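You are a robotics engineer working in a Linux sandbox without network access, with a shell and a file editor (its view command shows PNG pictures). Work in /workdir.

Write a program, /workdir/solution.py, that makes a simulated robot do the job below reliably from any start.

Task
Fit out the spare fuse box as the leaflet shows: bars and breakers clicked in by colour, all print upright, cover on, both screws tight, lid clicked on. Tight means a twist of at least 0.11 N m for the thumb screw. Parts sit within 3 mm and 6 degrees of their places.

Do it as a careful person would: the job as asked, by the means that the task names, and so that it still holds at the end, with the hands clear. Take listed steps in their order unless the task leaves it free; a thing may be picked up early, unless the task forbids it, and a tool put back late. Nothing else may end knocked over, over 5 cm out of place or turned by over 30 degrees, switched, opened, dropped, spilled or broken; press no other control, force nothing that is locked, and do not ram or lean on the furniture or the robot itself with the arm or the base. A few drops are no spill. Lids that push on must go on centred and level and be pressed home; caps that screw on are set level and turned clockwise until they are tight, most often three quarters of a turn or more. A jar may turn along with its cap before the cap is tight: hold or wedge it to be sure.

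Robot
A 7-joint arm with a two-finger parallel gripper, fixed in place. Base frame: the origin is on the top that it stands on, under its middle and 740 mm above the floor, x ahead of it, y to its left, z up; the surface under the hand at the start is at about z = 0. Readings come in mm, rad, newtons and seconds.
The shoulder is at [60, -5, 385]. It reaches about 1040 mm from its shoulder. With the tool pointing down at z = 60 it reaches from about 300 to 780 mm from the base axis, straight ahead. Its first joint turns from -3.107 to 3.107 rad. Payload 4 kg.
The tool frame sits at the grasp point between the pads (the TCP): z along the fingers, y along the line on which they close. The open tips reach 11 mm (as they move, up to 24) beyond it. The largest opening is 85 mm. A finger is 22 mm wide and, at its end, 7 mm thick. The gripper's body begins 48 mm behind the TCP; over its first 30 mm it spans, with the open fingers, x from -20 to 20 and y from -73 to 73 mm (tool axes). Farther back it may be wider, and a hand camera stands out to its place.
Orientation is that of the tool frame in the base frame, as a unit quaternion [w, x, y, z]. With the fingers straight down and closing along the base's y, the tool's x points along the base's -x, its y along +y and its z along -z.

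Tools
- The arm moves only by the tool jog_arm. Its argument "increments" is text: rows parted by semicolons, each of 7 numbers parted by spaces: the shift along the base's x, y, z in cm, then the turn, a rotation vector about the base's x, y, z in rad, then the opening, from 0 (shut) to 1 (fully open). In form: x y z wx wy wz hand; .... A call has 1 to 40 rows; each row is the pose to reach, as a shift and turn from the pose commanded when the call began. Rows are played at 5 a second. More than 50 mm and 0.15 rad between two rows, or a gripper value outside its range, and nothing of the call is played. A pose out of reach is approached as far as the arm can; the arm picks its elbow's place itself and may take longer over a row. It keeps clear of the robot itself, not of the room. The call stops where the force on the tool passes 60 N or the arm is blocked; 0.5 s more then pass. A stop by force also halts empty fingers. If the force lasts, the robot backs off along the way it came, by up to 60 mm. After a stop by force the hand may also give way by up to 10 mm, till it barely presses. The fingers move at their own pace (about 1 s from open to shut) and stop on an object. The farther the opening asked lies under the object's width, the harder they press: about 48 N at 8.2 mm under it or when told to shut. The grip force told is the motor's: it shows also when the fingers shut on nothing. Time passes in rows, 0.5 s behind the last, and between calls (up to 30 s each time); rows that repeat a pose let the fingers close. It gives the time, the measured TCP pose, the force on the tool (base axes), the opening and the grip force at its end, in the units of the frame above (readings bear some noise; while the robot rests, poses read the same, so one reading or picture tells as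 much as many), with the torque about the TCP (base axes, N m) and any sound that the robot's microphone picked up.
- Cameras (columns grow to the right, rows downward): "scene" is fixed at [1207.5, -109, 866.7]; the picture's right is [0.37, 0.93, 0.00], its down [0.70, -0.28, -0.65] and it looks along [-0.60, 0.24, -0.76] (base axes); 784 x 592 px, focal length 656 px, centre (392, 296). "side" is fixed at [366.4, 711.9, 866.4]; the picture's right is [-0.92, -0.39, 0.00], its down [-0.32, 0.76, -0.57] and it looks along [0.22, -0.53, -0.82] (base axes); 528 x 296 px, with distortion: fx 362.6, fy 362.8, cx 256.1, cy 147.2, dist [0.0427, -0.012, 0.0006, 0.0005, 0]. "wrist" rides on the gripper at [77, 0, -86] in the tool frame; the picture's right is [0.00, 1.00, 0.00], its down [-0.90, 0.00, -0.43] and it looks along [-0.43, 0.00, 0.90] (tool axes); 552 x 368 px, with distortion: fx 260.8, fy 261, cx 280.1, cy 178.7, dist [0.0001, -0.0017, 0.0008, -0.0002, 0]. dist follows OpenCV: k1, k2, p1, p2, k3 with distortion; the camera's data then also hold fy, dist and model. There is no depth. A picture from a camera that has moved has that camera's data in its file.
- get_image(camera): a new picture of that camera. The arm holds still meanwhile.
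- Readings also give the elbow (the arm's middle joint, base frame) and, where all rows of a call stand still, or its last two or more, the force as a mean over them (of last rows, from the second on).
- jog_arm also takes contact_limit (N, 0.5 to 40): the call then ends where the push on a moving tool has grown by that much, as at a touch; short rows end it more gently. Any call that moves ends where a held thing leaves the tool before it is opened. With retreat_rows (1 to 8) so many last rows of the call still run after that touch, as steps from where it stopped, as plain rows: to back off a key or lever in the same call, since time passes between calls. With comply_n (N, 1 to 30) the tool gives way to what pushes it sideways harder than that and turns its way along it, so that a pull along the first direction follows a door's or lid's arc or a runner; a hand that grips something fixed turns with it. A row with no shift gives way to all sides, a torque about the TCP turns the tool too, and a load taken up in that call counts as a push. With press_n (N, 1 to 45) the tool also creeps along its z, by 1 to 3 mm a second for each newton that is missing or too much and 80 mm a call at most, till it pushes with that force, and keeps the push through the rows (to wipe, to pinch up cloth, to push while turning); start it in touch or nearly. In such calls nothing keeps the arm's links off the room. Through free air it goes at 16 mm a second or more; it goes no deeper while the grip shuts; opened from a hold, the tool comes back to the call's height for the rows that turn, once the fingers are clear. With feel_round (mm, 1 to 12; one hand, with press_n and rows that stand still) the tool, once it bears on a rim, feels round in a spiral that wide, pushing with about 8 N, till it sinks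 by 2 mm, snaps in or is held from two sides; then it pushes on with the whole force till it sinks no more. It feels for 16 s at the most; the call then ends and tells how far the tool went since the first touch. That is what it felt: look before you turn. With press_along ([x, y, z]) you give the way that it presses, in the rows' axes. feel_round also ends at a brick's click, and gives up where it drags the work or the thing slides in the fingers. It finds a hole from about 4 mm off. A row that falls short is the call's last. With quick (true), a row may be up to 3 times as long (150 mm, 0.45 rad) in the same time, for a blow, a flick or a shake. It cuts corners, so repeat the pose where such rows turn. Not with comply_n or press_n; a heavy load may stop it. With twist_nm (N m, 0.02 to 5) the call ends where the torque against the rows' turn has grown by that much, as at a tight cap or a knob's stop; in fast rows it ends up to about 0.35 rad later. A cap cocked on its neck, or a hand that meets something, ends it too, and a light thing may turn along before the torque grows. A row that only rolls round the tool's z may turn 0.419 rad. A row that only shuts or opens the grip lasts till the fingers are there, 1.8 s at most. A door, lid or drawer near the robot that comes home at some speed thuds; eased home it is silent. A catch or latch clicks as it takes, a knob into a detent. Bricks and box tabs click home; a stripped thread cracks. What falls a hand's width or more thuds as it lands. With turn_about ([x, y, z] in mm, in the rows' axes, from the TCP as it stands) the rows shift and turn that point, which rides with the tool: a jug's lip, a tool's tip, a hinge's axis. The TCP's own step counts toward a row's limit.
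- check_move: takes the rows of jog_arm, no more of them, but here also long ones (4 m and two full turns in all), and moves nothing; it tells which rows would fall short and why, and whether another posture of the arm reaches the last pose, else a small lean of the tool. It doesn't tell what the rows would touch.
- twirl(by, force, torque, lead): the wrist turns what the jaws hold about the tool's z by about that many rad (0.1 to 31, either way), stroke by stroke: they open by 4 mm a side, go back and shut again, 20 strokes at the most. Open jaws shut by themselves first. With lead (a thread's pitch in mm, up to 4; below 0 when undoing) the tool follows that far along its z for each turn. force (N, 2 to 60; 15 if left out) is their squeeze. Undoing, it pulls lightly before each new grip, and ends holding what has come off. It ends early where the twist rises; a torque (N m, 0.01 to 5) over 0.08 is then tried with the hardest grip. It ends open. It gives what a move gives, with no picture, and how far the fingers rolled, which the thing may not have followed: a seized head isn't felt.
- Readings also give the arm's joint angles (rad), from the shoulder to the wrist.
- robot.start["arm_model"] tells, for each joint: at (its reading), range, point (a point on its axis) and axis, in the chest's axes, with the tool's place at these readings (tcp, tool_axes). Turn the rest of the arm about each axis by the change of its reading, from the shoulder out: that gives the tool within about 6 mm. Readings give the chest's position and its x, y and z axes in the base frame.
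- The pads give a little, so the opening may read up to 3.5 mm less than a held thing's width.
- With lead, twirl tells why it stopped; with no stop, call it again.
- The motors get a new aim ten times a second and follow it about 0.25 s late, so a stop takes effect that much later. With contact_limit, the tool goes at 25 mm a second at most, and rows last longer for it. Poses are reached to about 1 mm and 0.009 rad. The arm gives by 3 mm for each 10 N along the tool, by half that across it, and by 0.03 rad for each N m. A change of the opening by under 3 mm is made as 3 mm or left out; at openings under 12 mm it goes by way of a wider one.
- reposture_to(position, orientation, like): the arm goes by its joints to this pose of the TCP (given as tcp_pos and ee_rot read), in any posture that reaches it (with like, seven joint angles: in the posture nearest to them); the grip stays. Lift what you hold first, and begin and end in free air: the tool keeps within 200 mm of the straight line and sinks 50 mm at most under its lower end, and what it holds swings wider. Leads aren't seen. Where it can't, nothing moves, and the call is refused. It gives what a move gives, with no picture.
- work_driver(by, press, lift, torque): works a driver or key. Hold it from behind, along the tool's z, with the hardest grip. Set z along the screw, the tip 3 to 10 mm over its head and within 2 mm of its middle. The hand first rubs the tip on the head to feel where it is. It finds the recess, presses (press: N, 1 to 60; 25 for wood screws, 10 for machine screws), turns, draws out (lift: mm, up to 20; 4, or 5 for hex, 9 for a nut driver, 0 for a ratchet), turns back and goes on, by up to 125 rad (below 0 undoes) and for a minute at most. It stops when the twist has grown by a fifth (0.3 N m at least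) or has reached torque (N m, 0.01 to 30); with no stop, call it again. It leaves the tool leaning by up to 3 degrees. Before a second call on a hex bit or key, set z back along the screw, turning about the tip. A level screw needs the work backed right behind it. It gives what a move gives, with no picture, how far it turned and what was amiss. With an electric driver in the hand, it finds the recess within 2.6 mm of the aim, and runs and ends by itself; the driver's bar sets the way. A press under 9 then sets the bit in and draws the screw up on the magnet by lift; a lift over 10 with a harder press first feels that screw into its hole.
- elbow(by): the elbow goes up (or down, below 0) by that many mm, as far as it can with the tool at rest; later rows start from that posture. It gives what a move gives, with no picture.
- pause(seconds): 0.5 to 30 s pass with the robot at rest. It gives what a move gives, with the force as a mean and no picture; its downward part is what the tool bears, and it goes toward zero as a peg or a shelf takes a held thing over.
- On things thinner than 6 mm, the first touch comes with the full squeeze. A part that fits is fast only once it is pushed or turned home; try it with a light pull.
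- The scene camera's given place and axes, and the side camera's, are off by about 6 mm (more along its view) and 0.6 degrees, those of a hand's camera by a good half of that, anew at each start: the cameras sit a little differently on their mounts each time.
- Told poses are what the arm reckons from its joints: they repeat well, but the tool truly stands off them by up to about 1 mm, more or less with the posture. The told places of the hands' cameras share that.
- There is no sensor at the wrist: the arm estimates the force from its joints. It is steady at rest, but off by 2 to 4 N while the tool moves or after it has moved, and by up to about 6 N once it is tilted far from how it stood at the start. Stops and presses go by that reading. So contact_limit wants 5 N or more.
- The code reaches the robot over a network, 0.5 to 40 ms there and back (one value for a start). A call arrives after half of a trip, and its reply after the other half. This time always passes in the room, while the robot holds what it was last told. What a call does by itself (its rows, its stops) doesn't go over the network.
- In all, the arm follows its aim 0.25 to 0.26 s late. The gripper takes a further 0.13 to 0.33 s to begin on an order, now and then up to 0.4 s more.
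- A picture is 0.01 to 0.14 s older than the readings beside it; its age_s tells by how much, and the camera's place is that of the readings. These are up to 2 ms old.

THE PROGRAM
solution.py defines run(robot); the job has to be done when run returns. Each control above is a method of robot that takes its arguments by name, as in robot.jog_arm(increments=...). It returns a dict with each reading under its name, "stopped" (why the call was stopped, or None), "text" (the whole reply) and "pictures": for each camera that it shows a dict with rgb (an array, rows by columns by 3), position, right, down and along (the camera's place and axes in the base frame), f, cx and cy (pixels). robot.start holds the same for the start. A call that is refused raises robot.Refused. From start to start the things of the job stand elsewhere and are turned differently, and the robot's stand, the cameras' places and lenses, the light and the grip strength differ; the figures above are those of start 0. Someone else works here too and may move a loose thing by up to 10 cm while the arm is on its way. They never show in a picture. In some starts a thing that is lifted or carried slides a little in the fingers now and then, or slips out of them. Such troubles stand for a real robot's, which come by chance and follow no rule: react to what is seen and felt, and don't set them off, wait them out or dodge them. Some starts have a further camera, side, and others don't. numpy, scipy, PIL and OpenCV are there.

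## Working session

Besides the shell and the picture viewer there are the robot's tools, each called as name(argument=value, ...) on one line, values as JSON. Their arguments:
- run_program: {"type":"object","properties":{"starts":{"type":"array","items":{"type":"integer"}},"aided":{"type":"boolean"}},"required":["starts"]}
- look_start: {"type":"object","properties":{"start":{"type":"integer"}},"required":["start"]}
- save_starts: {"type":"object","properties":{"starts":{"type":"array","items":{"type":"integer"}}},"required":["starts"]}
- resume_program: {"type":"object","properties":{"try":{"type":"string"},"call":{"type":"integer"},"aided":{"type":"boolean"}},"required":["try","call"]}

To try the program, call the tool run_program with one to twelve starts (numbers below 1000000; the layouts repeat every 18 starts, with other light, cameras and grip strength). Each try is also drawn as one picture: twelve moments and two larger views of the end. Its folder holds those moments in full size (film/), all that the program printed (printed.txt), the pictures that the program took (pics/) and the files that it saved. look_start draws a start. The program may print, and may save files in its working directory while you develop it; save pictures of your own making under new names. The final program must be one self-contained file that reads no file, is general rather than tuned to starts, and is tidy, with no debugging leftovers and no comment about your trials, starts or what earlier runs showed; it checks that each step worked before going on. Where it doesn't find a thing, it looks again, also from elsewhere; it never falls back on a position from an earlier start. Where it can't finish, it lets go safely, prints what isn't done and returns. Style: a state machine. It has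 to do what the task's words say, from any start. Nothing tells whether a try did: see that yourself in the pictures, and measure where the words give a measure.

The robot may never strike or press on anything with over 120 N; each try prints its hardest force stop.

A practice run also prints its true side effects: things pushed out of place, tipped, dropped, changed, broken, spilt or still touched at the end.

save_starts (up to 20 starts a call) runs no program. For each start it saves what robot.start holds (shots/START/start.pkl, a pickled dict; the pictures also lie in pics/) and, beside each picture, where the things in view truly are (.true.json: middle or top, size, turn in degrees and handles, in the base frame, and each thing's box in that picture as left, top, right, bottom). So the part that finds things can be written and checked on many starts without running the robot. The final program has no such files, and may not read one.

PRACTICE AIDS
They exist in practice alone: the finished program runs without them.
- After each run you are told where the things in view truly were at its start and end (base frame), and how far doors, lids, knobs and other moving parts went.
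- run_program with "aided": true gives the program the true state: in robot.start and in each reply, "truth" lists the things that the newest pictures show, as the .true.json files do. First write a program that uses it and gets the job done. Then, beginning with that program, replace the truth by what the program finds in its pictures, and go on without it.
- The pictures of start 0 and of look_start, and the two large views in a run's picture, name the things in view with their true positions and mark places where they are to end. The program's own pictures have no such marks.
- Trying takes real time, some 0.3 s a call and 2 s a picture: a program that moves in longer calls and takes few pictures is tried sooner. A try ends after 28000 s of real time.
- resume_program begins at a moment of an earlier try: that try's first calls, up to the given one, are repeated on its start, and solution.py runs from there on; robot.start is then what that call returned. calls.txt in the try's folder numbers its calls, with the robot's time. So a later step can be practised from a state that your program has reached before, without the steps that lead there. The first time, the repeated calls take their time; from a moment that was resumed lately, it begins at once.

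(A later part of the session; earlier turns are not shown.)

```bash
cd /workdir; cat src/70_eye.py
```

```text
# ----------------------------------------------------------------------------
# Keeping track of the things with the wrist camera
# ----------------------------------------------------------------------------

FOUND = 0.3         # the least score of a fit that is believed
CLEARLY = 0.42      # the same where nothing speaks for it, or where a shadow could pass for the thing
IN_SIGHT = 0.2      # the same for a thing that is known to be there
IN_HAND = np.array([1, 0.15, 1, 0.15, 1, 0.15])


class Eye:
    def __init__(self, arm, bench):
        self.arm, self.bench = arm, bench
        self.gain, self.mount, self.calibrated = np.ones(3), np.eye(4), False
        self.refuted = []       # kinds of thing, each with a place at which a close look showed none
        self.told = inverse(arm.tool) @ View(arm.reading['pictures']['wrist'], self.gain).told

    @property
    def camera(self):
        """The camera's pose in the tool."""
        return self.told @ self.mount

    def picture(self, camera):
        return self.arm.robot.get_image(camera=camera)['pictures'][camera]

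    def look(self, held=None):
        """A new view. held: the thing between the pads, if any."""
        view, tool = View(self.picture('wrist'), self.gain, self.mount), self.arm.tool
        mask_hand(view, tool, self.arm.opening, held and apply(inverse(tool) @ held.pose, held.shape.corners))
        return view

    def balance(self, views):
        """Sets the colours by the mat in these views, and returns them so corrected."""
        self.gain = colour_gain([view.picture for view in views])
        balanced = [View(view.picture, self.gain, self.mount) for view in views]
        for new, old in zip(balanced, views):
            new.clear = old.clear
        return balanced

    def refit(self, thing, views, reach=4, frame=None):
        """The fit of a thing that rests near where it is thought to be: squarely on a face, unless it is seen to lean."""
        frame = thing.pose if frame is None else frame
        shape, others, reaches = thing.shape, self.bench.others(thing), (2 * reach, reach, 2, 2)
        square = frame if thing.fitted else settled(thing.kind, frame, others)
        square = rated_fit(shape, square, views, others, [6, 6, 0.4, 0.002, 0.002, 0.1], reaches)
        if thing.fitted:
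            return square
        plumb = thing.kind is SCREW and frame[2, 2] > 0.9       # in a hole, at whatever depth
        frame, lean = (thing.kind.levelled(frame), 0.002) if plumb else (frame, 0.05)
        leaning = rated_fit(shape, frame, views, others, [6, 6, 1.0, lean, lean, 0.1], reaches)
        return leaning if leaning.score > square.score + 0.05 else square

    def track(self, thing, view, earlier=()):
        """Brings a thing's pose up to date from a new view. False if it has been moved or is gone."""
        shape, others = thing.shape, self.bench.others(thing)
        stayed = self.refit(thing, [view])
        half = 0.5 * Outline(shape, thing.pose, view, (), 1).worth.sum()
        if stayed.count < (np.clip(half, 100, 200) if thing.fitted else max(half, 40)):
            return True     # too little of it shows to tell
        guesses = poses(np.eye(3), grid(*[span(-100, 100, 5)] * 2, [0])) @ thing.pose
        other = max(best_fits(shape, guesses, [view], others, LEVEL), key=lambda result: result.score)
        if stayed.score < FOUND or other.score > stayed.score + 0.1 and gap(other.pose, stayed.pose)[0] > 5:
            return False
        if earlier:
            jointly = self.refit(thing, [*earlier, view], 2)
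            alone = rated_fit(shape, jointly.pose, [view], others, [0.3] * 3 + [0.002] * 3, (2,))
            stayed = jointly if alone.score > stayed.score - 0.12 else stayed
        self.bench.put(thing, stayed.pose)
        return True

    def find(self, thing, views, places, least=FOUND):
        """Searches the views for a thing. False if it doesn't show."""
        others = self.bench.others(thing)

        def belief(result):
            middle = apply(result.pose, thing.shape.middle)
            refuted = any(kind is thing.kind and np.linalg.norm(middle - place) < 15 for kind, place in self.refuted)
            return credit(thing.kind, result, others) - 0.12 * refuted
        results = search(thing.kind, views, others, places)
        if thing.pose is not None:
            results.append(self.refit(thing, views))
        if thing.kind.tumbles:
            best = max(results, key=lambda result: result.score, default=None)
            if best is not None and best.score > CLEARLY:
                places = self.bench.places(apply(best.pose, thing.shape.middle), 10 + thing.shape.radius)
            results += search(thing.kind, views, others, places, anyhow=True)
        best = max(results, key=belief, default=None)
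        if best is None or belief(best) < (CLEARLY if thing.kind is SCREW else least):
            return False
        self.bench.put(thing, self.refit(thing, views, 2, best.pose).pose)
        return True

    def glance(self, views, part):
        """Looks anew for the other things that the views should show and don't. True if one has been moved."""
        bench, changed = self.bench, False
        for thing in bench.things:
            if thing is not part and thing.pose is not None and (thing is bench.anchor or not thing.fitted):
                stayed = rated_fit(thing.shape, thing.pose, views, bench.others(thing), [3, 3, 1, 0.01, 0.01, 0.03], (4, 2))
                if stayed.count > 160 and stayed.score < IN_SIGHT and self.find(thing, views, bench.places(thing.middle, 130), CLEARLY):
                    changed |= np.linalg.norm(thing.kind.misfit(thing.pose, stayed.pose)[0]) > 5
        return changed

    def in_hand(self, thing, view):
        """The fit of a thing between the pads, and whether it has slid from where it was thought to be."""
        shape, others, across = thing.shape, self.bench.others(thing), self.arm.tool[:3, 1]
        aside = unit(np.cross(across, thing.middle - view.eye))
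        axes = np.array([aside, across, np.cross(aside, across)]).T
        freedom = IN_HAND * [1, 1, 0.05 if thing.kind is SCREW else 1, 1, 1, 1]      # a screw hardly shows its distance
        stayed = rated_fit(shape, thing.pose, [view], others, [0.5] * 3 + [0.012] * 3, (3, 2), axes)
        frames, scores = climb(shape, np.tile(thing.pose, (10, 1, 1)), [view], freedom, (5, 5, 4, 3, 2, 1.5), axes)
        slides = [rated_fit(shape, frame, [view], others, freedom * [4, 4, 4, 0.1, 0.1, 0.1], (4, 2, 2), axes)
                  for frame in [thing.pose, *frames[np.argsort(-scores)[:3]]]]

        def belief(result):
            miss, angle = thing.kind.misfit(result.pose, thing.pose)
            return result.score - 0.01 * abs(miss @ axes[:, 2]) - 0.3 * angle
        slid = max(slides, key=belief)
        if belief(slid) > stayed.score + 0.07:
            return slid, True
        sagged = self.sagged(thing, view) if thing in self.bench.modules else stayed
        if sagged.score > stayed.score + 0.03 and gap(sagged.pose, stayed.pose)[0] > 2.5:
            return sagged, True
        return stayed, False

    def sagged(self, thing, view):
        """The fit of a held thing that may have slid straight down and out of the fingers, which shows but little."""
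        across = self.arm.tool[:3, 1]
        down = unit(self.arm.tool[:3, 2] - Z + across * across[2])
        axes, others = np.array([np.cross(across, down), across, down]).T, self.bench.others(thing)
        fits = [rated_fit(thing.shape, shift(*way * down) @ thing.pose, [view], others, [0.4, 0.5, 4] + [0.012] * 3, (4, 2, 2), axes)
                for way in (0, 5)]
        return max(fits, key=lambda result: result.score)
```

```bash
cd /workdir; cat src/25_parts.py src/30_view.py
```

```text
STRIP = (GREEN, RED, BLUE, YELLOW, PURPLE)


def box_shape():
    blocks = [block(130, 85, (0, 3), STEEL), block(124, 74, (3, 7), WHITE)]
    blocks += walls((124, 74), (117, 67), (7, 22), WHITE) + walls((119.5, 69.5), (117, 67), (22, 30), WHITE)
    blocks += [block(70, 17.5, (13.5, 14.5), STEEL)]
    blocks += [patch((x - 5, x + 5), 2.5, 14.5, BLACK) for x in range(-50, 51, 25)]
    blocks += [patch((18 * k - 26, 18 * k - 10), (-60.5, -43.5), 7, colour) for k, colour in enumerate(STRIP)]
    for s, colour in ((-1, BLUE), (1, GREEN)):
        blocks += [block((s * 63.5, s * 67.5), 12, (14.5, 26.5), WHITE),
                   block((s * 12, s * 68), (49, 61), (7, 21), WHITE),
                   block((s * 20, s * 60), (53.5, 56.5), (21, 26), colour),
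                   patch((s * 72, s * 84), (49.2, 60.8), 7, colour)]
    rods = [rod for x in (-105, 105) for rod in
            ((x, 0, 6.5, 7, 45, WHITE), (x, 0, 6.5, 45, 59, BRASS), spot(x, 0, 3, 59, BLACK))]
    return Shape(blocks, rods, step=5)


def module_shape(half, colour):
    blocks = [block(half, 40, (6, 50), WHITE), block(half, 22.5, (50, 67), colour),
              patch(half - 1, (1, 21), 67, WHITE), block(half - 2, (-15, -7), (67, 75), BLACK)]
    blocks += [block(half, (s * 18, s * 40), (0, 6), WHITE) for s in (-1, 1)]
    return Shape(blocks)


def bar_shape(colour):
    blocks = [block(28, 6.1, (6, 16.3), colour), block(26, 3.8, (16.3, 23), BRASS)]
    blocks += [block(28, (s * 2, s * 6.1), (0, 6), colour) for s in (-1, 1)]
    return Shape(blocks, [(x, 0, 2.5, 23, 23.7, STEEL) for x in spread(-26, 26, 8.7)], step=2.2)


def cover_shape():
    blocks = walls((124, 74), (121, 71), (0, 37), WHITE) + walls((124, 74), (64, 23.5), (37, 40), WHITE)
    blocks += walls((67, 27), (64, 23.5), (40, 52), WHITE)
    blocks += [patch((-56, -38), (-62, -55), 40, YELLOW), patch((-51, -43), (-55, -47), 40, YELLOW)]
    return Shape(blocks, [spot(x, 0, 3, 40, BLACK) for x in (-105, 105)], step=5)


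def leaflet_shape():
    """The panel, with its foot edge along x and its print towards z."""
    blocks = [block(210, (0, 300), (-4, 0), PAPER), patch((46, 154), (14, 84), 0, STEEL)]
    blocks += [patch(200, (y - 2, y + 2), 0, STEEL) for y in (12, 100, 187, 274)]
    blocks += [patch((x - 2, x + 2), (y, 274), 0, STEEL) for x, y in ((-200, 12), (-100, 100), (0, 12), (100, 100), (200, 12))]
    return Shape(blocks, step=12)


class Kind:
    """What is known of one sort of thing.

    marks: (material, point) of the spots by which it is told at first sight.
    faces: where the pads may take it: the closing axis, and the ranges along it and the next two axes.
    tumbles: (axis, quarter turns) to the other poses in which it stays on a level top.
    turns: how many equal looks it has in a turn about its own z (0: it is round).
    slant: how far the hand may lean against the thing's z when it is fitted.
    knob: where the shut fingers press it home, if it is of a sort that clicks.
    """

    def __init__(self, shape, marks, faces=(), tumbles=(), turns=1, slant=0.0, knob=None, upright=np.eye(4)):
        self.shape, self.marks, self.faces, self.knob = shape, marks, faces, knob
        self.tumbles, self.turns, self.slant = tumbles, turns, slant
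        self.spins = poses(rotations(np.outer(np.arange(turns or 24) * 2 * np.pi / (turns or 24), Z)), np.zeros(3))
        self.rests = [upright]
        for axis, quarters in tumbles:
            rest = turn(axis, quarters * np.pi / 2)
            self.rests.append(shift(z=-apply(rest, shape.corners)[:, 2].min()) @ rest)

    def canonical(self, frame, up):
        """Of the poses that look the same, one that is like one of the rests when a direction is taken as up."""
        up = up @ frame[:3, :3]
        if self.turns == 0:
            return frame @ turn(Z, np.arctan2(-up[1], -up[0]))
        return frame @ max(self.spins, key=lambda spin: max(rest[2, :3] @ spin[:3, :3].T @ up for rest in self.rests))

    def misfit(self, frame, goal):
        """The shift of the thing's middle from where a goal has it, and the angle by which it is turned from there."""
        angle = min(gap(frame @ spin, goal)[1] for spin in self.spins) if self.turns else angle_between(frame[:3, 2], goal[:3, 2])
        return apply(frame, self.shape.middle) - apply(goal, self.shape.middle), angle

    def levelled(self, frame):
        """The nearest pose in which the thing lies or stands squarely."""
        up = frame[2, :3]
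        square = up * [1, 1, 0] if self.turns == 0 and abs(up[2]) < 0.7 else up * (np.abs(up) == np.abs(up).max())
        return nudged(frame, np.r_[0, 0, 0, rotation_vector(swing(frame[:3, :3] @ square, Z))], apply(frame, self.shape.middle))


def module_kind(half, colour):
    marks = [(BLACK, (0, -11, 71)), (WHITE, (0, 0, 35))] if colour == WHITE else [(colour, (0, -6, 60))]
    faces = [(1, (-22.5, 22.5), (50, 67), (-half, half)), (0, (-half, half), (-22, 22), (10, 62)),
             (2, (6, 67), (-half, half), (-5, 17)), (2, (0, 50), (-half, half), (24, 40)), (2, (0, 50), (-half, half), (-40, -24))]
    return Kind(module_shape(half, colour), marks, faces, [(Y, 1), (Y, -1), (X, 1), (X, -1)], knob=(0, 11, 67))


def bar_kind(colour):
    faces = [(0, (-28, 28), (-6, 6), (0, 16)), (1, (-6, 6), (0, 16), (-20, 20)), (2, (0, 23), (-20, 20), (-4, 4))]
    return Kind(bar_shape(colour), [(colour, (0, 0, 9))], faces, [(X, 1), (X, 2)], turns=2, knob=(0, 0, 23))


BOARD = Shape([block(420, 155, (0, 10), MAT)], step=12)
LEAFLET = leaflet_shape()
BOX = Kind(box_shape(), [(BRASS, (x, 0, 56)) for x in (-105, 105)])
HOLDER = Kind(Shape([block(42, 16, (0, 16), WOOD)], [spot(x, 0, 2.5, 16, BLACK) for x in (-22, 22)]),
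              [(WOOD, (0, 0, 16))], turns=2)
BARS = {colour: bar_kind(colour) for colour in (BLUE, GREEN)}
MAIN = module_kind(17.75, WHITE)
BREAKERS = {colour: module_kind(8.75, colour) for colour in STRIP}
COVER = Kind(cover_shape(), [(YELLOW, (-47, -56, 40)), (BLACK, (-105, 0, 40))],
             [(1, (-27, 27), (40, 52), (-67, 67))], slant=65 * DEG)
SCREW = Kind(Shape([], [(0, 0, 2, 0, 14, STEEL), (0, 0, 9.5, 14, 29, BLACK), spot(0, 0, 9.49, 29, SHEEN)], step=1.5),
             [(BLACK, (0, 0, 22))], [(1, (-9.6, 9.6), (14, 29), (-2, 2)), (2, (0, 29), (-4, 4), (-4, 4))],
             [(Y, 1), (Y, 2)], turns=0, slant=62 * DEG, upright=shift(z=-14))
LID = Kind(Shape([block(70.5, 30, (0, 20), SMOKE)], step=4), [(SMOKE, (0, 0, 20))],
           [(1, (-30, 30), (3, 20), (-70, 70))], turns=2, slant=25 * DEG, knob=(0, 0, 20))


# ----------------------------------------------------------------------------
# Pictures, and fitting shapes to them
# ----------------------------------------------------------------------------

MAT_RGB = np.array([76.0, 92.0, 85.0])
WHITE_RGB = np.array([1.0, 1.0, 0.93])
GLARE = 5.4     # log brightness from which a pixel's colour tells little
# Per material: the ends of its run of hues (red - green, blue - green, over brightness), which
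# glare pales; the scatter about that run; the least and the greatest log brightness.
TONES = np.array([
    (0.00, 0.00, 0.00, 0.01, 99.0, -9.0, 9.0),          # AIR
    (-0.02, -0.04, 0.04, -0.13, 0.035, 4.0, 5.8),       # WHITE
    (-0.03, -0.01, 0.07, -0.11, 0.060, 0.0, 4.2),       # BLACK
    (-0.32, -0.33, -1.30, -0.93, 0.070, 3.2, 5.3),      # GREEN
    (0.40, -0.05, 1.40, -0.08, 0.060, 3.3, 5.3),        # RED
    (-0.08, 0.20, -0.58, 0.80, 0.085, 3.4, 5.3),        # BLUE
    (0.10, -0.40, 0.30, -0.87, 0.060, 3.8, 5.5),        # YELLOW
    (0.13, 0.16, 0.41, 0.65, 0.055, 3.5, 5.3),          # PURPLE
    (0.08, -0.35, 0.38, -0.72, 0.100, 3.7, 5.6),        # BRASS
    (-0.04, -0.03, 0.07, -0.24, 0.045, 4.1, 5.9),       # STEEL
    (0.17, -0.23, 0.33, -0.39, 0.045, 3.5, 5.1),        # WOOD
    (-0.10, -0.05, 0.01, -0.04, 0.025, 4.2, 5.4),       # SMOKE
    (-0.19, -0.07, -0.14, -0.09, 0.025, 3.5, 4.7),      # MAT
    (0.02, -0.10, 0.11, -0.18, 0.025, 4.3, 5.6),        # TABLE
    (-0.02, -0.04, 0.07, -0.16, 0.040, 4.0, 5.6),       # PAPER
    (-0.03, -0.01, 0.07, -0.11, 0.050, 0.0, 4.8),       # SHEEN
], np.float32)


def tone(rgb):
    red, green, blue = np.moveaxis(rgb, -1, 0)
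    level = (red + green + blue) / 3 + 8
    return np.stack([(red - green) / level, (blue - green) / level, np.log(level)], -1)


def likeness(tones, material):
    """From 0 to 1, how well tones suit a material; anything suits AIR."""
    a0, b0, a1, b1, scatter, least, most = np.moveaxis(TONES[material], -1, 0)
    a, b, level = tones[..., 0] - a0, tones[..., 1] - b0, tones[..., 2]
    along = np.clip((a * (a1 - a0) + b * (b1 - b0)) / ((a1 - a0) ** 2 + (b1 - b0) ** 2), 0, 1)
    miss = ((a - along * (a1 - a0)) ** 2 + (b - along * (b1 - b0)) ** 2) / scatter ** 2
    miss += ((level - np.clip(level, least, most)) / 0.15) ** 2
    return 1 / (1 + (miss / 3) ** 2)


def teal(rgb):
    """Pixels that may be the mat, whatever the camera's colour cast."""
    a, b, level = np.moveaxis(tone(rgb), -1, 0)
    return (a > -0.4) & (a < -0.05) & (np.abs(b + 0.06) < 0.18) & (level > 3.6) & (level < 5.2)


def colour_gain(pictures):
    """The gain per channel that brings the teal mat to its usual colour."""
    pixels = np.concatenate([cv2.blur(p['rgb'], (5, 5))[::3, ::3].reshape(-1, 3) for p in pictures]).astype(np.float32)
    mat = pixels[teal(pixels)]
    if len(mat) < 50:
        return np.ones(3)
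    return MAT_RGB / np.median(mat[mat[:, 1] >= np.percentile(mat[:, 1], 30)], 0)


def sample(image, pixels):
    flat = pixels.reshape(-1, 2).astype(np.float32)
    width = 1024
    padded = np.zeros((-(-len(flat) // width) * width or width, 2), np.float32)
    padded[:len(flat)] = flat
    values = cv2.remap(image, padded.reshape(-1, width, 2), None, cv2.INTER_LINEAR, borderMode=cv2.BORDER_REPLICATE)
    return values.reshape(-1, *image.shape[2:])[:len(flat)].reshape(*pixels.shape[:-1], *image.shape[2:])


class View:
    """A picture with its camera. mount corrects the told place of the camera."""

    def __init__(self, picture, gain, mount=np.eye(4)):
        self.picture = picture
        self.told = pose(np.array([picture['right'], picture['down'], picture['along']]).T, picture['position'])
        self.told[:3, :3] = Rotation.from_matrix(self.told[:3, :3]).as_matrix()
        self.frame = self.told @ mount
        self.focal = np.array([picture['f'], picture.get('fy', picture['f'])])
        self.centre = np.array([picture['cx'], picture['cy']])
        self.lens = np.array(picture.get('dist', np.zeros(5)), float)
        brightest = 250 * (gain / WHITE_RGB).min() * WHITE_RGB
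        self.rgb = cv2.GaussianBlur(np.minimum(picture['rgb'] * gain, brightest).astype(np.float32), (0, 0), 0.6)
        self.clear = np.zeros(self.rgb.shape[:2], np.float32)     # 1 where the hand hides nothing
        self.clear[3:-3, 3:-3] = 1
        self.maps = {}

    @property
    def eye(self):
        return self.frame[:3, 3]

    def project(self, points):
        return self.pixels_of((points - self.eye) @ self.frame[:3, :3])

    def pixels_of(self, local):
        """Pixels of points given in the camera's axes; those far out of sight go outside."""
        flat = np.clip(local[..., :2] / np.maximum(local[..., 2:], 1e-3), -30, 30)
        x, y = np.clip(flat[..., :1], -1.5, 1.5), np.clip(flat[..., 1:], -1.5, 1.5)
        k1, k2, p1, p2, k3 = self.lens
        r2 = x * x + y * y
        bent = flat * (1 + r2 * (k1 + r2 * (k2 + r2 * k3)) + 2 * (p1 * y + p2 * x)) + r2 * [p2, p1]
        return bent * self.focal + self.centre

    def rays(self, pixels):
        matrix = np.array([[self.focal[0], 0, self.centre[0]], [0, self.focal[1], self.centre[1]], [0, 0, 1]])
        flat = cv2.undistortPoints(np.asarray(pixels, float).reshape(-1, 1, 2), matrix, self.lens)[:, 0]
        return unit(np.c_[flat, np.ones(len(flat))]) @ self.frame[:3, :3].T

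    def sees(self, points):
        return sample(self.clear, self.project(points)) > 0.99

    @cached_property
    def tones(self):
        return tone(cv2.GaussianBlur(self.rgb, (0, 0), 0.8))

    def likeness(self, material):
        if material not in self.maps:
            self.maps[material] = likeness(self.tones, material)
        return self.maps[material]

    @cached_property
    def grain(self):
        """The picture's edges, thinned, as vectors at twice the angle of their gradient."""
        logs = np.log(cv2.GaussianBlur(self.rgb, (0, 0), 0.5) + 20)
        logs = 2 * logs - logs.mean(-1, keepdims=True)
        dx, dy = (cv2.Sobel(logs, cv2.CV_32F, k, 1 - k) / 8 for k in (1, 0))
        double = np.dstack([(dx * dx - dy * dy).mean(-1), (2 * dx * dy).mean(-1)])
        power = np.linalg.norm(double, axis=-1)
        angle = np.arctan2(double[..., 1], double[..., 0]) / 2
        way = np.dstack([np.cos(angle), np.sin(angle)])
        pixels = np.indices(power.shape)[::-1].transpose(1, 2, 0)
        ridge = (power >= sample(power, pixels + way)) & (power > sample(power, pixels - way))
        return double * (ridge * self.clear / (power + 0.025 ** 2))[..., None]

    def blurred_grain(self, width):
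        if ('grain', width) not in self.maps:
            blurred = cv2.GaussianBlur(self.grain, (0, 0), width) * self.clear[..., None]
            self.maps['grain', width] = np.clip(2.5 * width * blurred, -1, 1)
        return self.maps['grain', width]


def hidden(eye, points, others):
    """Which points lie behind one of the other things, given as (shape, pose)."""
    result = np.zeros(len(points), bool)
    rays = points - eye
    for shape, frame in others:
        to_middle = apply(frame, shape.middle) - eye
        reach = np.clip(rays @ to_middle / (rays ** 2).sum(1), 0, 1)
        near = ~result & (np.linalg.norm(rays * reach[:, None] - to_middle, axis=1) < shape.radius)
        if near.any():
            length = shape.cast(apply(inverse(frame), eye), rays[near] @ frame[:3, :3])[0]
            result[near] = (1 - length) * np.linalg.norm(rays[near], axis=1) > 2.0
    return result


class Outline:
    """The edges of a shape that a view should show, and what the picture holds across each."""

    def __init__(self, shape, frame, view, others, reach):
        self.view = view
        eye = apply(inverse(frame), view.eye)
        points, ways, aside, left, right, fold = shape.aspect(eye, 1.2 / view.focal[0])
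        keep = view.sees(apply(frame, points))
        keep[keep] = ~hidden(view.eye, apply(frame, points[keep]), others)
        self.points, self.left, self.right = points[keep], left[keep], right[keep]
        self.rise = fold[keep] @ frame[2, :3]
        self.worth = np.where(self.left != self.right, 1.0, 0.5)
        placed = apply(frame, self.points)
        self.pixels = view.project(placed)
        along = unit(view.project(placed + ways[keep] @ frame[:3, :3].T * 0.5) - self.pixels)
        self.across = along[:, ::-1] * [1, -1]
        towards = view.project(placed + aside[keep] @ frame[:3, :3].T) - self.pixels
        self.across *= np.sign((self.across * towards).sum(1))[:, None]
        self._scan(along, reach)

    def _scan(self, along, reach):
        """The three best steps in the picture across each point: offsets and strengths."""
        offsets = np.arange(-reach - 2, reach + 2.1, 0.5)
        line = self.pixels[:, None] + offsets[:, None] * self.across[:, None]
        rgb = sum(sample(self.view.rgb, line + s * along[:, None]) for s in (-1, 0, 1)) / 3
        tones = tone(rgb)
        change = (rgb[:, 5:-3] - rgb[:, 3:-5]) / (rgb[:, 4:-4].mean(-1, keepdims=True) + 20)
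        grey = change.mean(-1)
        slope = np.sqrt(grey ** 2 + 4 * ((change - grey[..., None]) ** 2).mean(-1))
        steep = np.linalg.norm(rgb[:, 5:-3] - rgb[:, 3:-5], axis=-1)
        steep = np.sqrt(steep * slope)
        left, right = self.left[:, None], self.right[:, None]
        least = np.where(tones[..., 2] > GLARE, 0.6, 0.1)
        on_left, on_right = (least + (1 - least) * likeness(tones, side) for side in (left, right))
        suits = np.maximum(on_left[:, :-8], on_left[:, 1:-7]) * np.maximum(on_right[:, 8:], on_right[:, 7:-1])
        strength = slope ** 2 / (slope ** 2 + 0.035 ** 2) * suits
        strength *= np.where((left == right) & (grey * self.rise[:, None] < -0.005), 0.3, 1)
        strength *= sample(self.view.clear, line[:, 4:-4]) > 0.99
        peak = (steep[:, 1:-1] >= steep[:, :-2]) & (steep[:, 1:-1] > steep[:, 2:])
        strength = strength[:, 1:-1] * peak
        best = np.argsort(-strength, axis=1)[:, :3]
        before, at, after = (np.take_along_axis(steep, best + k, 1) for k in range(3))
        fine = np.clip(0.5 * (before - after) / np.minimum(before - 2 * at + after, -1e-6), -0.5, 0.5)
        self.offsets = offsets[5 + best] + 0.5 * fine
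        self.strengths = np.take_along_axis(strength, best, 1)

    def misses(self, frame, width, camera=None):
        """For a pose of the shape: each point's distance to its edge in pixels, and its weight."""
        camera = self.view.frame if camera is None else camera
        pixels = self.view.pixels_of(apply(inverse(camera) @ frame, self.points))
        miss = self.offsets - ((pixels - self.pixels) * self.across).sum(1)[:, None]
        weight = self.strengths * np.exp(-0.5 * (miss / width) ** 2)
        total = weight.sum(1)
        return (miss * weight).sum(1) / (total + 1e-9), self.worth * np.minimum(total, 1)

    def slopes(self, frame, about, camera=None):
        """How the points move across their edges for a small shift and turn of the shape."""
        camera = self.view.frame if camera is None else camera
        placed = apply(frame, self.points)
        local = apply(inverse(camera), placed)
        pull = self.across * self.view.focal / local[:, 2:]
        pull = np.c_[pull, -(pull * local[:, :2]).sum(1) / local[:, 2]] @ camera[:3, :3].T
        return np.c_[pull, np.cross(placed - about, pull)]


Fit = namedtuple('Fit', 'pose score count')


def fit(shape, frame, views, others=(), slack=(20, 20, 20, 0.3, 0.3, 0.3), reaches=(8, 4, 2), axes=np.eye(3)):
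    """Moves a shape till its edges lie on those in the views.

    slack: how far it may well be from the pose given, as shifts and turns in those axes.
    """
    both = np.kron(np.eye(2), axes)
    start, stiffness = frame, both / np.square(slack) @ both.T
    outlines = []
    for reach in reaches:
        outlines = [Outline(shape, frame, view, others, reach + 1) for view in views]
        for width in np.array([0.7, 0.55, 0.45, 0.35, 0.35]) * reach:
            about = apply(frame, shape.middle)
            gone = np.r_[about - apply(start, shape.middle), rotation_vector(frame[:3, :3] @ start[:3, :3].T)]
            matrix, vector = stiffness, -stiffness @ gone
            for outline in outlines:
                miss, weight = outline.misses(frame, width)
                slopes = outline.slopes(frame, about)
                weighted = slopes.T * (weight / (4 * width ** 2))
                matrix, vector = matrix + weighted @ slopes, vector + weighted @ miss
            frame = nudged(frame, 1.3 * np.linalg.solve(matrix, vector), about)
    count = sum(outline.worth.sum() for outline in outlines)
    return Fit(frame, sum(outline.misses(frame, 0.9)[1].sum() for outline in outlines) / (count + 1e-9), count)


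def calibrate(shape, frame, views, mount, reaches=(10, 6, 4, 2, 2)):
    """Finds the hand camera's true mount together with the pose of a level thing seen from several sides."""
    stiffness = 1 / np.square([50, 50, 0.1, 0.001, 0.001, 1, 5, 5, 8, 0.01, 0.01, 0.01])
    start = frame
    for reach in reaches:
        for view in views:
            view.frame = view.told @ mount
        outlines = [Outline(shape, frame, view, (), reach + 1) for view in views]
        for width in np.array([0.7, 0.55, 0.45, 0.35, 0.35]) * reach:
            about = apply(frame, shape.middle)
            gone = np.r_[about - apply(start, shape.middle), rotation_vector(frame[:3, :3] @ start[:3, :3].T),
                         mount[:3, 3], rotation_vector(mount[:3, :3])]
            matrix, vector = np.diag(stiffness), -stiffness * gone
            for outline in outlines:
                camera = outline.view.told @ mount
                miss, weight = outline.misses(frame, width, camera)
                slopes = np.c_[outline.slopes(frame, about, camera),
                               -outline.slopes(frame, camera[:3, 3], camera) @ np.kron(np.eye(2), camera[:3, :3])]
                weighted = slopes.T * (weight / (4 * width ** 2))
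                matrix, vector = matrix + weighted @ slopes, vector + weighted @ miss
            step = 1.3 * np.linalg.solve(matrix, vector)
            frame, mount = nudged(frame, step[:6], about), mount @ pose(rotation(step[9:]), step[6:9])
    for view in views:
        view.frame = view.told @ mount
    return mount, frame
```

```bash
cd /workdir; cat src/35_search.py src/60_bench.py
```

```text
# ----------------------------------------------------------------------------
# Searching pictures for a shape
# ----------------------------------------------------------------------------

RANDOM = np.random.default_rng(0)
FREE = np.array([1, 1, 0.7, 0.7, 0.7, 1])
LEVEL = np.array([1, 1, 0.1, 0.01, 0.01, 1])
DECK = 72.0     # height of the fitted cover's top, on which a thing may be left lying


def resemblance(shape, frames, views, blur, stride=1, others=()):
    """For many poses, from about 0 to 1: how like the shape's sketch the views look there; what others hide counts nothing."""
    total, seen = np.zeros(len(frames)), np.zeros(len(frames))
    middles = frames[:, :3, :3] @ shape.middle + frames[:, :3, 3]
    materials = np.unique(shape.material)
    for view in views:
        height, width = view.clear.shape
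        local = (middles - view.eye) @ view.frame[:3, :3]
        margin = shape.radius * view.focal[0] / np.maximum(local[:, 2:], 1)
        pixels = view.pixels_of(local)
        inside = np.flatnonzero(((pixels > -margin / 2) & (pixels < [width, height] + margin / 2)).all(1) & (local[:, 2] > 40))
        if not len(inside):
            continue
        grain = view.blurred_grain(float(np.clip(np.round(blur * view.focal[0] / np.median(local[inside, 2])), 1, 6)))
        maps = np.stack([(2 * view.likeness(m) - 1) * view.clear for m in materials])
        for chunk in np.array_split(inside, -(-len(inside) // 4000)):
            placed = (inverse(view.frame) @ frames[chunk]).astype(np.float32)
            sides, which = np.unique(((-local[chunk, None] @ placed[:, :3, :3])[:, 0] @ SIDES.T).argmax(1), return_inverse=True)
            faces, material, edges, ways = (np.array(field)[:, ::stride] for field in zip(*map(shape.sketch, sides)))
            points = np.concatenate([faces, edges, edges + ways], 1).astype(np.float32)[which]
            points = points @ placed[:, :3, :3].transpose(0, 2, 1) + placed[:, None, :3, 3]
            shown = ~hidden(view.eye, apply(view.frame, points.reshape(-1, 3)), others) if others else np.ones(points[..., 0].size, bool)
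            face_shown, edge_shown, _ = np.split(shown.reshape(len(chunk), -1), 3, axis=1)
            on_faces, on_edges, ahead = np.split(points[..., :2] / np.maximum(points[..., 2:], 1), 3, axis=1)
            along = ahead - on_edges
            along = (along[..., 0] + 1j * along[..., 1]) ** 2
            (fx, fy), (ex, ey) = (np.clip(np.moveaxis(p * view.focal + view.centre + 0.5, -1, 0), 0,
                                          [[[width - 1]], [[height - 1]]]).astype(int) for p in (on_faces, on_edges))
            colour = (maps[np.searchsorted(materials, material)[which], fy, fx] * face_shown).mean(1)
            found = grain[ey, ex] * edge_shown[..., None]
            edge = -((found[..., 0] * along.real + found[..., 1] * along.imag) / (np.abs(along) + 1e-12)).mean(1)
            total[chunk] += 0.4 * colour + 0.9 * edge
            seen[chunk] += np.maximum(view.clear[fy, fx].mean(1), view.clear[ey, ex].mean(1))
    return total / (seen + 0.5)


def distinct(shape, frames, scores, count, apart):
    """The best poses, leaving out those whose corners lie near a better one's."""
    order = np.argsort(-scores)[:100 * count]
    corners = frames[order, :3, :3] @ shape.corners.T + frames[order, :3, 3:]
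    chosen, left = [], np.arange(len(order))
    while len(left) and len(chosen) < count:
        chosen.append(order[left[0]])
        left = left[np.abs(corners[left] - corners[left[0]]).max((1, 2)) > apart]
    return np.array(chosen, int)


def climb(shape, frames, views, freedom, blurs=(4, 4, 3, 3, 2, 2, 1.5, 1.5), axes=np.eye(3)):
    """Improves poses by random steps. freedom: 0 to 1 for each shift and turn in those axes."""
    tries = 24
    for blur in blurs:
        steps = RANDOM.normal(size=(len(frames), tries, 6)) * freedom * blur * 0.6
        steps = (steps * (RANDOM.random(steps.shape) < 0.6)) @ np.kron(np.eye(2), axes.T)
        steps[:, 0] = 0
        rot = rotations(steps[..., 3:].reshape(-1, 3) * 1.6 / shape.radius).reshape(-1, tries, 3, 3) @ frames[:, None, :3, :3]
        middles = frames[:, :3, :3] @ shape.middle + frames[:, :3, 3]
        trials = poses(rot, middles[:, None] + steps[..., :3] - rot @ shape.middle)
        scores = resemblance(shape, trials.reshape(-1, 4, 4), views, blur).reshape(-1, tries)
        frames, scores = trials[np.arange(len(frames)), scores.argmax(1)], scores.max(1)
    return frames, scores


def rated_fit(shape, frame, views, others, *settings):
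    """A fit with its score made up of the edges that were met and the overall resemblance."""
    result = fit(shape, frame, views, others, *settings)
    edges = result.score * result.count / (result.count + 25)
    overall = resemblance(shape, result.pose[None], views, 1.5, 1, others)[0] * min(1, result.count / 40)
    return result._replace(score=(edges + overall) / 2)


def sunk(shape, frames, others):
    """For each pose, how deep a thing would be in the table or the board, or its bulk in the box or its own twin."""
    ground, solid = (joined([boxes_of(TABLE_SLAB)] + [boxes_of(other.hulls, frame) for other, frame in others if other in shapes])
                     for shapes in ([BOARD], [BOX.shape, COVER.shape, shape]))
    bulk = shape.hulls[np.ptp(shape.hulls, axis=1).prod(1).argmax()]
    return -np.minimum(clearance(boxes_of(shape.hulls), frames, ground, 0.0), clearance(boxes_of(bulk), frames, solid, 0.0))


def best_fits(shape, guesses, views, others, freedom):
    """The few poses that suit the views best, starting from many rough guesses."""
    guesses = guesses[np.argsort(-resemblance(shape, guesses, views, 4, 3))[:2500]]
    scores = resemblance(shape, guesses, views, 4) - (sunk(shape, guesses, others) > 6.5)
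    guesses = guesses[distinct(shape, guesses, scores, 100, 8)]
    guesses = guesses[np.argsort(-resemblance(shape, guesses, views, 4, 2, others))[:40]]
    frames = np.r_[guesses, climb(shape, guesses, views, freedom)[0]]
    scores = resemblance(shape, frames, views, 2, 1, others) - 0.04 * np.maximum(sunk(shape, frames, others) - 2, 0)
    return [rated_fit(shape, frames[index], views, others, freedom * [8, 8, 8, 0.2, 0.2, 0.2], (4, 2))
            for index in distinct(shape, frames, scores, 6, 5) if scores[index] > scores.max() - 0.15]


def key_map(view, material, others):
    """Where a view shows a material that the known things don't account for: pale ones broadly, others in spots."""
    pale = material in (WHITE, SMOKE)
    known = [apply(frame, grid(*piece.T)) for shape, frame in others for piece, own in zip(shape.pieces, shape.material)
             if own in (material, PAPER) or pale and own != MAT]
    image = view.likeness(material) * (1 - silhouette(view, np.reshape(known, (-1, 8, 3)), 1)) * view.clear
    scale = view.focal[0] / max(view.eye[2] - 40, 80)
    if pale:
        return cv2.blur(image * (1 - 0.6 * view.likeness(TABLE)), (int(40 * scale),) * 2)
    image = cv2.blur(image, (max(2, int(3 * scale)),) * 2)
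    size = int(22 * scale) * 2 + 1
    offsets = grid(*[np.arange(size) - size // 2] * 2)
    strips = [np.abs(offsets @ (np.cos(angle), np.sin(angle))) < 0.6 for angle in spread(0, np.pi, 15 * DEG)]
    patterns = strips if material == BLACK else [np.ones(size * size)]      # shadows come in strips
    image = image - np.max([cv2.morphologyEx(image, cv2.MORPH_OPEN, pattern.reshape(size, size).astype(np.uint8))
                            for pattern in patterns], 0)
    return cv2.dilate(image, np.ones((int(4 * scale) * 2 + 1,) * 2, np.uint8))


def seeds(points, maps, views, count):
    """Those of the points that stand out most in the views' maps."""
    total, seen = np.zeros(len(points)), np.zeros(len(points))
    for view, image in zip(views, maps):
        clear, value = sample(np.dstack([view.clear, image]), view.project(points)).T
        total, seen = total + clear * value, seen + clear
    share = total / (seen + 0.3)
    order = np.argsort(-share)[:count]
    return points[order[share[order] > 0.2]]


def tops(places, others):
    """The height of the table, or of what stands on it, at each place."""
    heights = np.zeros(len(places))
    for shape, frame in others:
        near = np.flatnonzero(np.linalg.norm(places - apply(frame, shape.middle)[:2], axis=1) < shape.radius)
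        if len(near):
            eyes = apply(inverse(frame), np.c_[places[near], np.full(len(near), 500.0)])
            heights[near] = np.maximum(heights[near], 500 - shape.cast(eyes, np.tile(-frame[2, :3], (len(near), 1)))[0])
    return heights


def settled(kind, frame, others):
    """The nearest pose in which a thing rests squarely; on the top under it, if it is about as high as that."""
    frame = kind.levelled(frame)
    up = kind.canonical(frame, Z)[2, :3]
    rest = max(kind.rests, key=lambda rest: rest[2, :3] @ up)
    rise = tops(apply(frame, kind.shape.middle)[None, :2], others)[0] + rest[2, 3] - frame[2, 3]
    return shift(z=rise) @ frame if abs(rise) < 7 else frame


def credit(kind, result, others):
    """A fit's score, less something if the thing would lean, float or be sunk in the ground."""
    leaning = min(1, gap(result.pose, kind.levelled(result.pose))[1] / 0.4)
    props = joined([boxes_of(TABLE_SLAB)] + [boxes_of(shape.hulls, frame) for shape, frame in others])
    floating = clearance(boxes_of(kind.shape.hulls), result.pose, props, 15.0)[0]
    return result.score - 0.07 * leaning - 0.02 * max(0, floating - 4) - 0.04 * max(0, sunk(kind.shape, result.pose, others)[0] - 2)


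def search(kind, views, others, places, anyhow=False):
    """The best fits of a thing that rests near one of the places, or lies there anyhow."""
    guesses, ground = [], tops(places, others)
    for material, mark in kind.marks:
        maps = [key_map(view, material, others) for view in views]
        if anyhow:
            near = seeds(np.array([(x, y, z) for z in range(8, 110, 6) for x, y in places]), maps, views, 600)
            if len(near):
                rot = Rotation.random(50000, random_state=RANDOM).as_matrix()
                guesses.append(poses(rot, near[RANDOM.integers(len(near), size=len(rot))] - rot @ mark))
            continue
        for rest in kind.rests:
            points = np.c_[places, ground + apply(rest, mark)[2]][(ground < 30) | (np.abs(ground - DECK) < 2)]
            near = seeds(points, maps, views, 600 if material in (BLACK, WHITE, SMOKE) else 250)
            whole = 2 * np.pi / (1 if abs(rest[2, 2]) < 0.5 else kind.turns or 50)
            rot = rotations(np.outer(spread(0, whole, min(0.3, 9 / kind.shape.radius)), Z)) @ rest[:3, :3]
            guesses.append(poses(rot, near[:, None] - rot @ mark).reshape(-1, 4, 4))
    if not sum(map(len, guesses)):
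        return []
    return best_fits(kind.shape, np.concatenate(guesses), views, others, FREE if anyhow or len(kind.rests) > 1 else LEVEL)


def find_board(pictures):
    """The rough pose of the teal board, with its y towards the robot, or None."""
    step, xs, ys = 10.0, np.arange(-200, 1400, 10.0), np.arange(-1000, 1000, 10.0)
    points = grid(xs, ys, [10])
    votes, seen = np.zeros(len(points)), np.zeros(len(points))
    for picture in pictures:
        view = View(picture, np.ones(3))
        inside = view.sees(points)
        if inside.sum() > 500:
            tones = tone(sample(cv2.blur(view.rgb, (3, 3)), view.project(points)))
            table = np.median(tones[inside & (tones[:, 2] >= np.percentile(tones[inside, 2], 85))], 0)
            a, b, level = (tones - table).T
            votes += inside * ((a < -0.11) & (a > -0.4) & (np.abs(b - 0.04) < 0.12) & (level < -0.2) & (level > -1.7))
            seen += inside
    image = (votes / np.maximum(seen, 1)).reshape(len(xs), len(ys)).astype(np.float32)
    offsets = grid(*[np.arange(-52, 53) * step] * 2, [0])
    best = (0.2, None)
    for yaw in spread(0, np.pi, 1.5 * DEG):
        beyond = (np.abs(offsets @ rotation(Z * yaw)) - BOARD.bounds[1])[:, :2].max(1).reshape(105, 105)
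        inner, rim = (beyond < 0) * (1.0 + 2 * (beyond > -30)), (beyond >= 0) & (beyond < 40)
        scores = cv2.filter2D(image, -1, inner / inner.sum() - rim / rim.sum(), borderType=cv2.BORDER_CONSTANT)
        if scores.max() > best[0]:
            best = (scores.max(), shift(*points[scores.argmax(), :2]) @ turn(Z, yaw))
    board = best[1]
    return board if board is None or board[:2, 1] @ board[:2, 3] < 0 else board @ turn(Z, np.pi)


def find_leaflet(views, board):
    """The fit of the leaflet's panel, which faces the board from the robot's side."""
    x, y, yaw = grid(span(-250, 250, 10), span(140, 300, 10), span(-0.4, 0.4, 0.04)).T
    guesses = board @ poses(rotations(np.outer(yaw, Z)), np.c_[x, y, 0 * x + 4]) @ turn(X, 60 * DEG)
    scores = resemblance(LEAFLET, guesses, views, 7)
    frames, scores = climb(LEAFLET, guesses[distinct(LEAFLET, guesses, scores, 20, 20)], views, LEVEL, (7, 7, 5, 5, 4, 3, 3, 2))
    return Fit(frames[scores.argmax()], scores.max(), 0)


# ----------------------------------------------------------------------------
# What stands on the bench
# ----------------------------------------------------------------------------

COLOUR_NAMES = {GREEN: 'green', RED: 'red', BLUE: 'blue', YELLOW: 'yellow', PURPLE: 'purple'}
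TABLE_SLAB = [(-1500, -1500, -200), (1500, 1500, 0)]
ROBOT_STAND = [[(-200, -110, 0), (120, 260, 115)], [(0, -65, 0), (120, 55, 480)], [(-100, 120, 0), (0, 220, 1000)]]
SCREW_RISE = 4.3        # how far a screw's head stands off the cover before it is turned
GROUND_GIVE = 1.0       # the fingers may come this much nearer to table and board than to anything else


class Thing:
    """pose: where it is, or None while that isn't known.

    place: its pose in the box when it is fitted.
    approach: offsets from that place at which it halts on its way in.
    proud: how far above its place it may come to bear, if it is rightly set.
    """

    def __init__(self, name, kind, place=np.eye(4), approach=(), proud=3.8):
        self.name, self.kind, self.shape = name, kind, kind.shape
        self.place, self.approach, self.proud = place, approach, proud
        self.pose = None
        self.fitted = False
        self.setbacks = 0

    @property
    def middle(self):
        return apply(self.pose, self.shape.middle)


class Bench:
    def __init__(self):
        self.board = None
        self.leaflet = None
        self.box = Thing('fuse box', BOX)
        self.box.fitted = True
        self.holder = Thing('screw holder', HOLDER)
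        self.bars = [Thing(COLOUR_NAMES[colour] + ' bar', BARS[colour], shift(x, 55, 21), [(0, 0, 45), (0, 0, 14)])
                     for colour, x in ((BLUE, -40), (GREEN, 40))]
        beside = [(2.5, 0, 80), (2.5, 0, 24)]
        self.modules = [Thing('main switch', MAIN, shift(-45, 0, 8.5), beside, 5.0)]
        self.modules += [Thing(COLOUR_NAMES[colour] + ' breaker', BREAKERS[colour], shift(18 * k - 18, 0, 8.5), beside, 5.0)
                         for k, colour in enumerate(STRIP)]
        self.cover = Thing('cover', COVER, shift(0, 0, 22), [(0, -110, 85), (0, 0, 72), (0, 0, 28)], 2.0)
        self.screws = [Thing(side + ' screw', SCREW, shift(x, 0, 48 + SCREW_RISE), [(0, 0, 40), (0, 0, 16)], 3.5)
                       for side, x in (('left', -105), ('right', 105))]
        self.lid = Thing('lid', LID, shift(0, 0, 68.5), [(0, 0, 45), (0, 0, 20)])
        # The leaflet's steps; within one, the order is free.
        self.steps = [self.bars, *([module] for module in self.modules), [self.cover], self.screws, [self.lid]]
        self.parts = sum(self.steps, [])
        self.things = [self.box, self.holder] + self.parts

    @property
    def anchor(self):
        """The thing by which the box's pose is seen."""
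        return self.cover if self.cover.fitted else self.box

    def put(self, thing, frame):
        """Notes where a thing is; the box and its fitted parts go together."""
        thing.pose = frame
        if thing.fitted:
            box = frame @ inverse(thing.place)
            box = shift(*box[:2, 3], BOARD.bounds[1, 2]) @ turn(Z, yaw_of(box))
            for other in self.things:
                if other.fitted:
                    other.pose = box @ other.place

    def over(self, goal, offset):
        """A pose shifted in the box's axes."""
        return shift(*self.box.pose[:3, :3] @ offset) @ goal

    def others(self, *without):
        """Shape and pose of all that is known, but for some things."""
        fixed = [(BOARD, self.board), (LEAFLET, self.leaflet)]
        loose = [(thing.shape, thing.pose) for thing in self.things if thing not in without]
        return [(shape, frame) for shape, frame in fixed + loose if frame is not None]

    def obstacles(self, *without):
        sunk = shift(z=-GROUND_GIVE)
        sets = [boxes_of(TABLE_SLAB, sunk), boxes_of(ROBOT_STAND)]
        for shape, frame in self.others(*without):
            if shape is LEAFLET:
                sets.append(boxes_of([(-214, -4, -150), (214, 304, 6)], frame))
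            else:
                sets.append(boxes_of(shape.hulls, sunk @ frame if shape is BOARD else frame))
        return joined(sets)

    def places(self, around=None, reach=0):
        """Points on a fine grid: over the board and the table beside it, or about a point."""
        if around is None:
            points = apply(self.board, grid(span(-530, 530, 4), span(-240, 320, 4), [0]))[:, :2]
        else:
            offsets = grid(*[span(-reach, reach, 4)] * 2)
            points = around[:2] + offsets[np.linalg.norm(offsets, axis=1) <= reach]
        return points[(points[:, 0] > 170) | (np.abs(points[:, 1]) > 310)]      # not on the robot's stand
```

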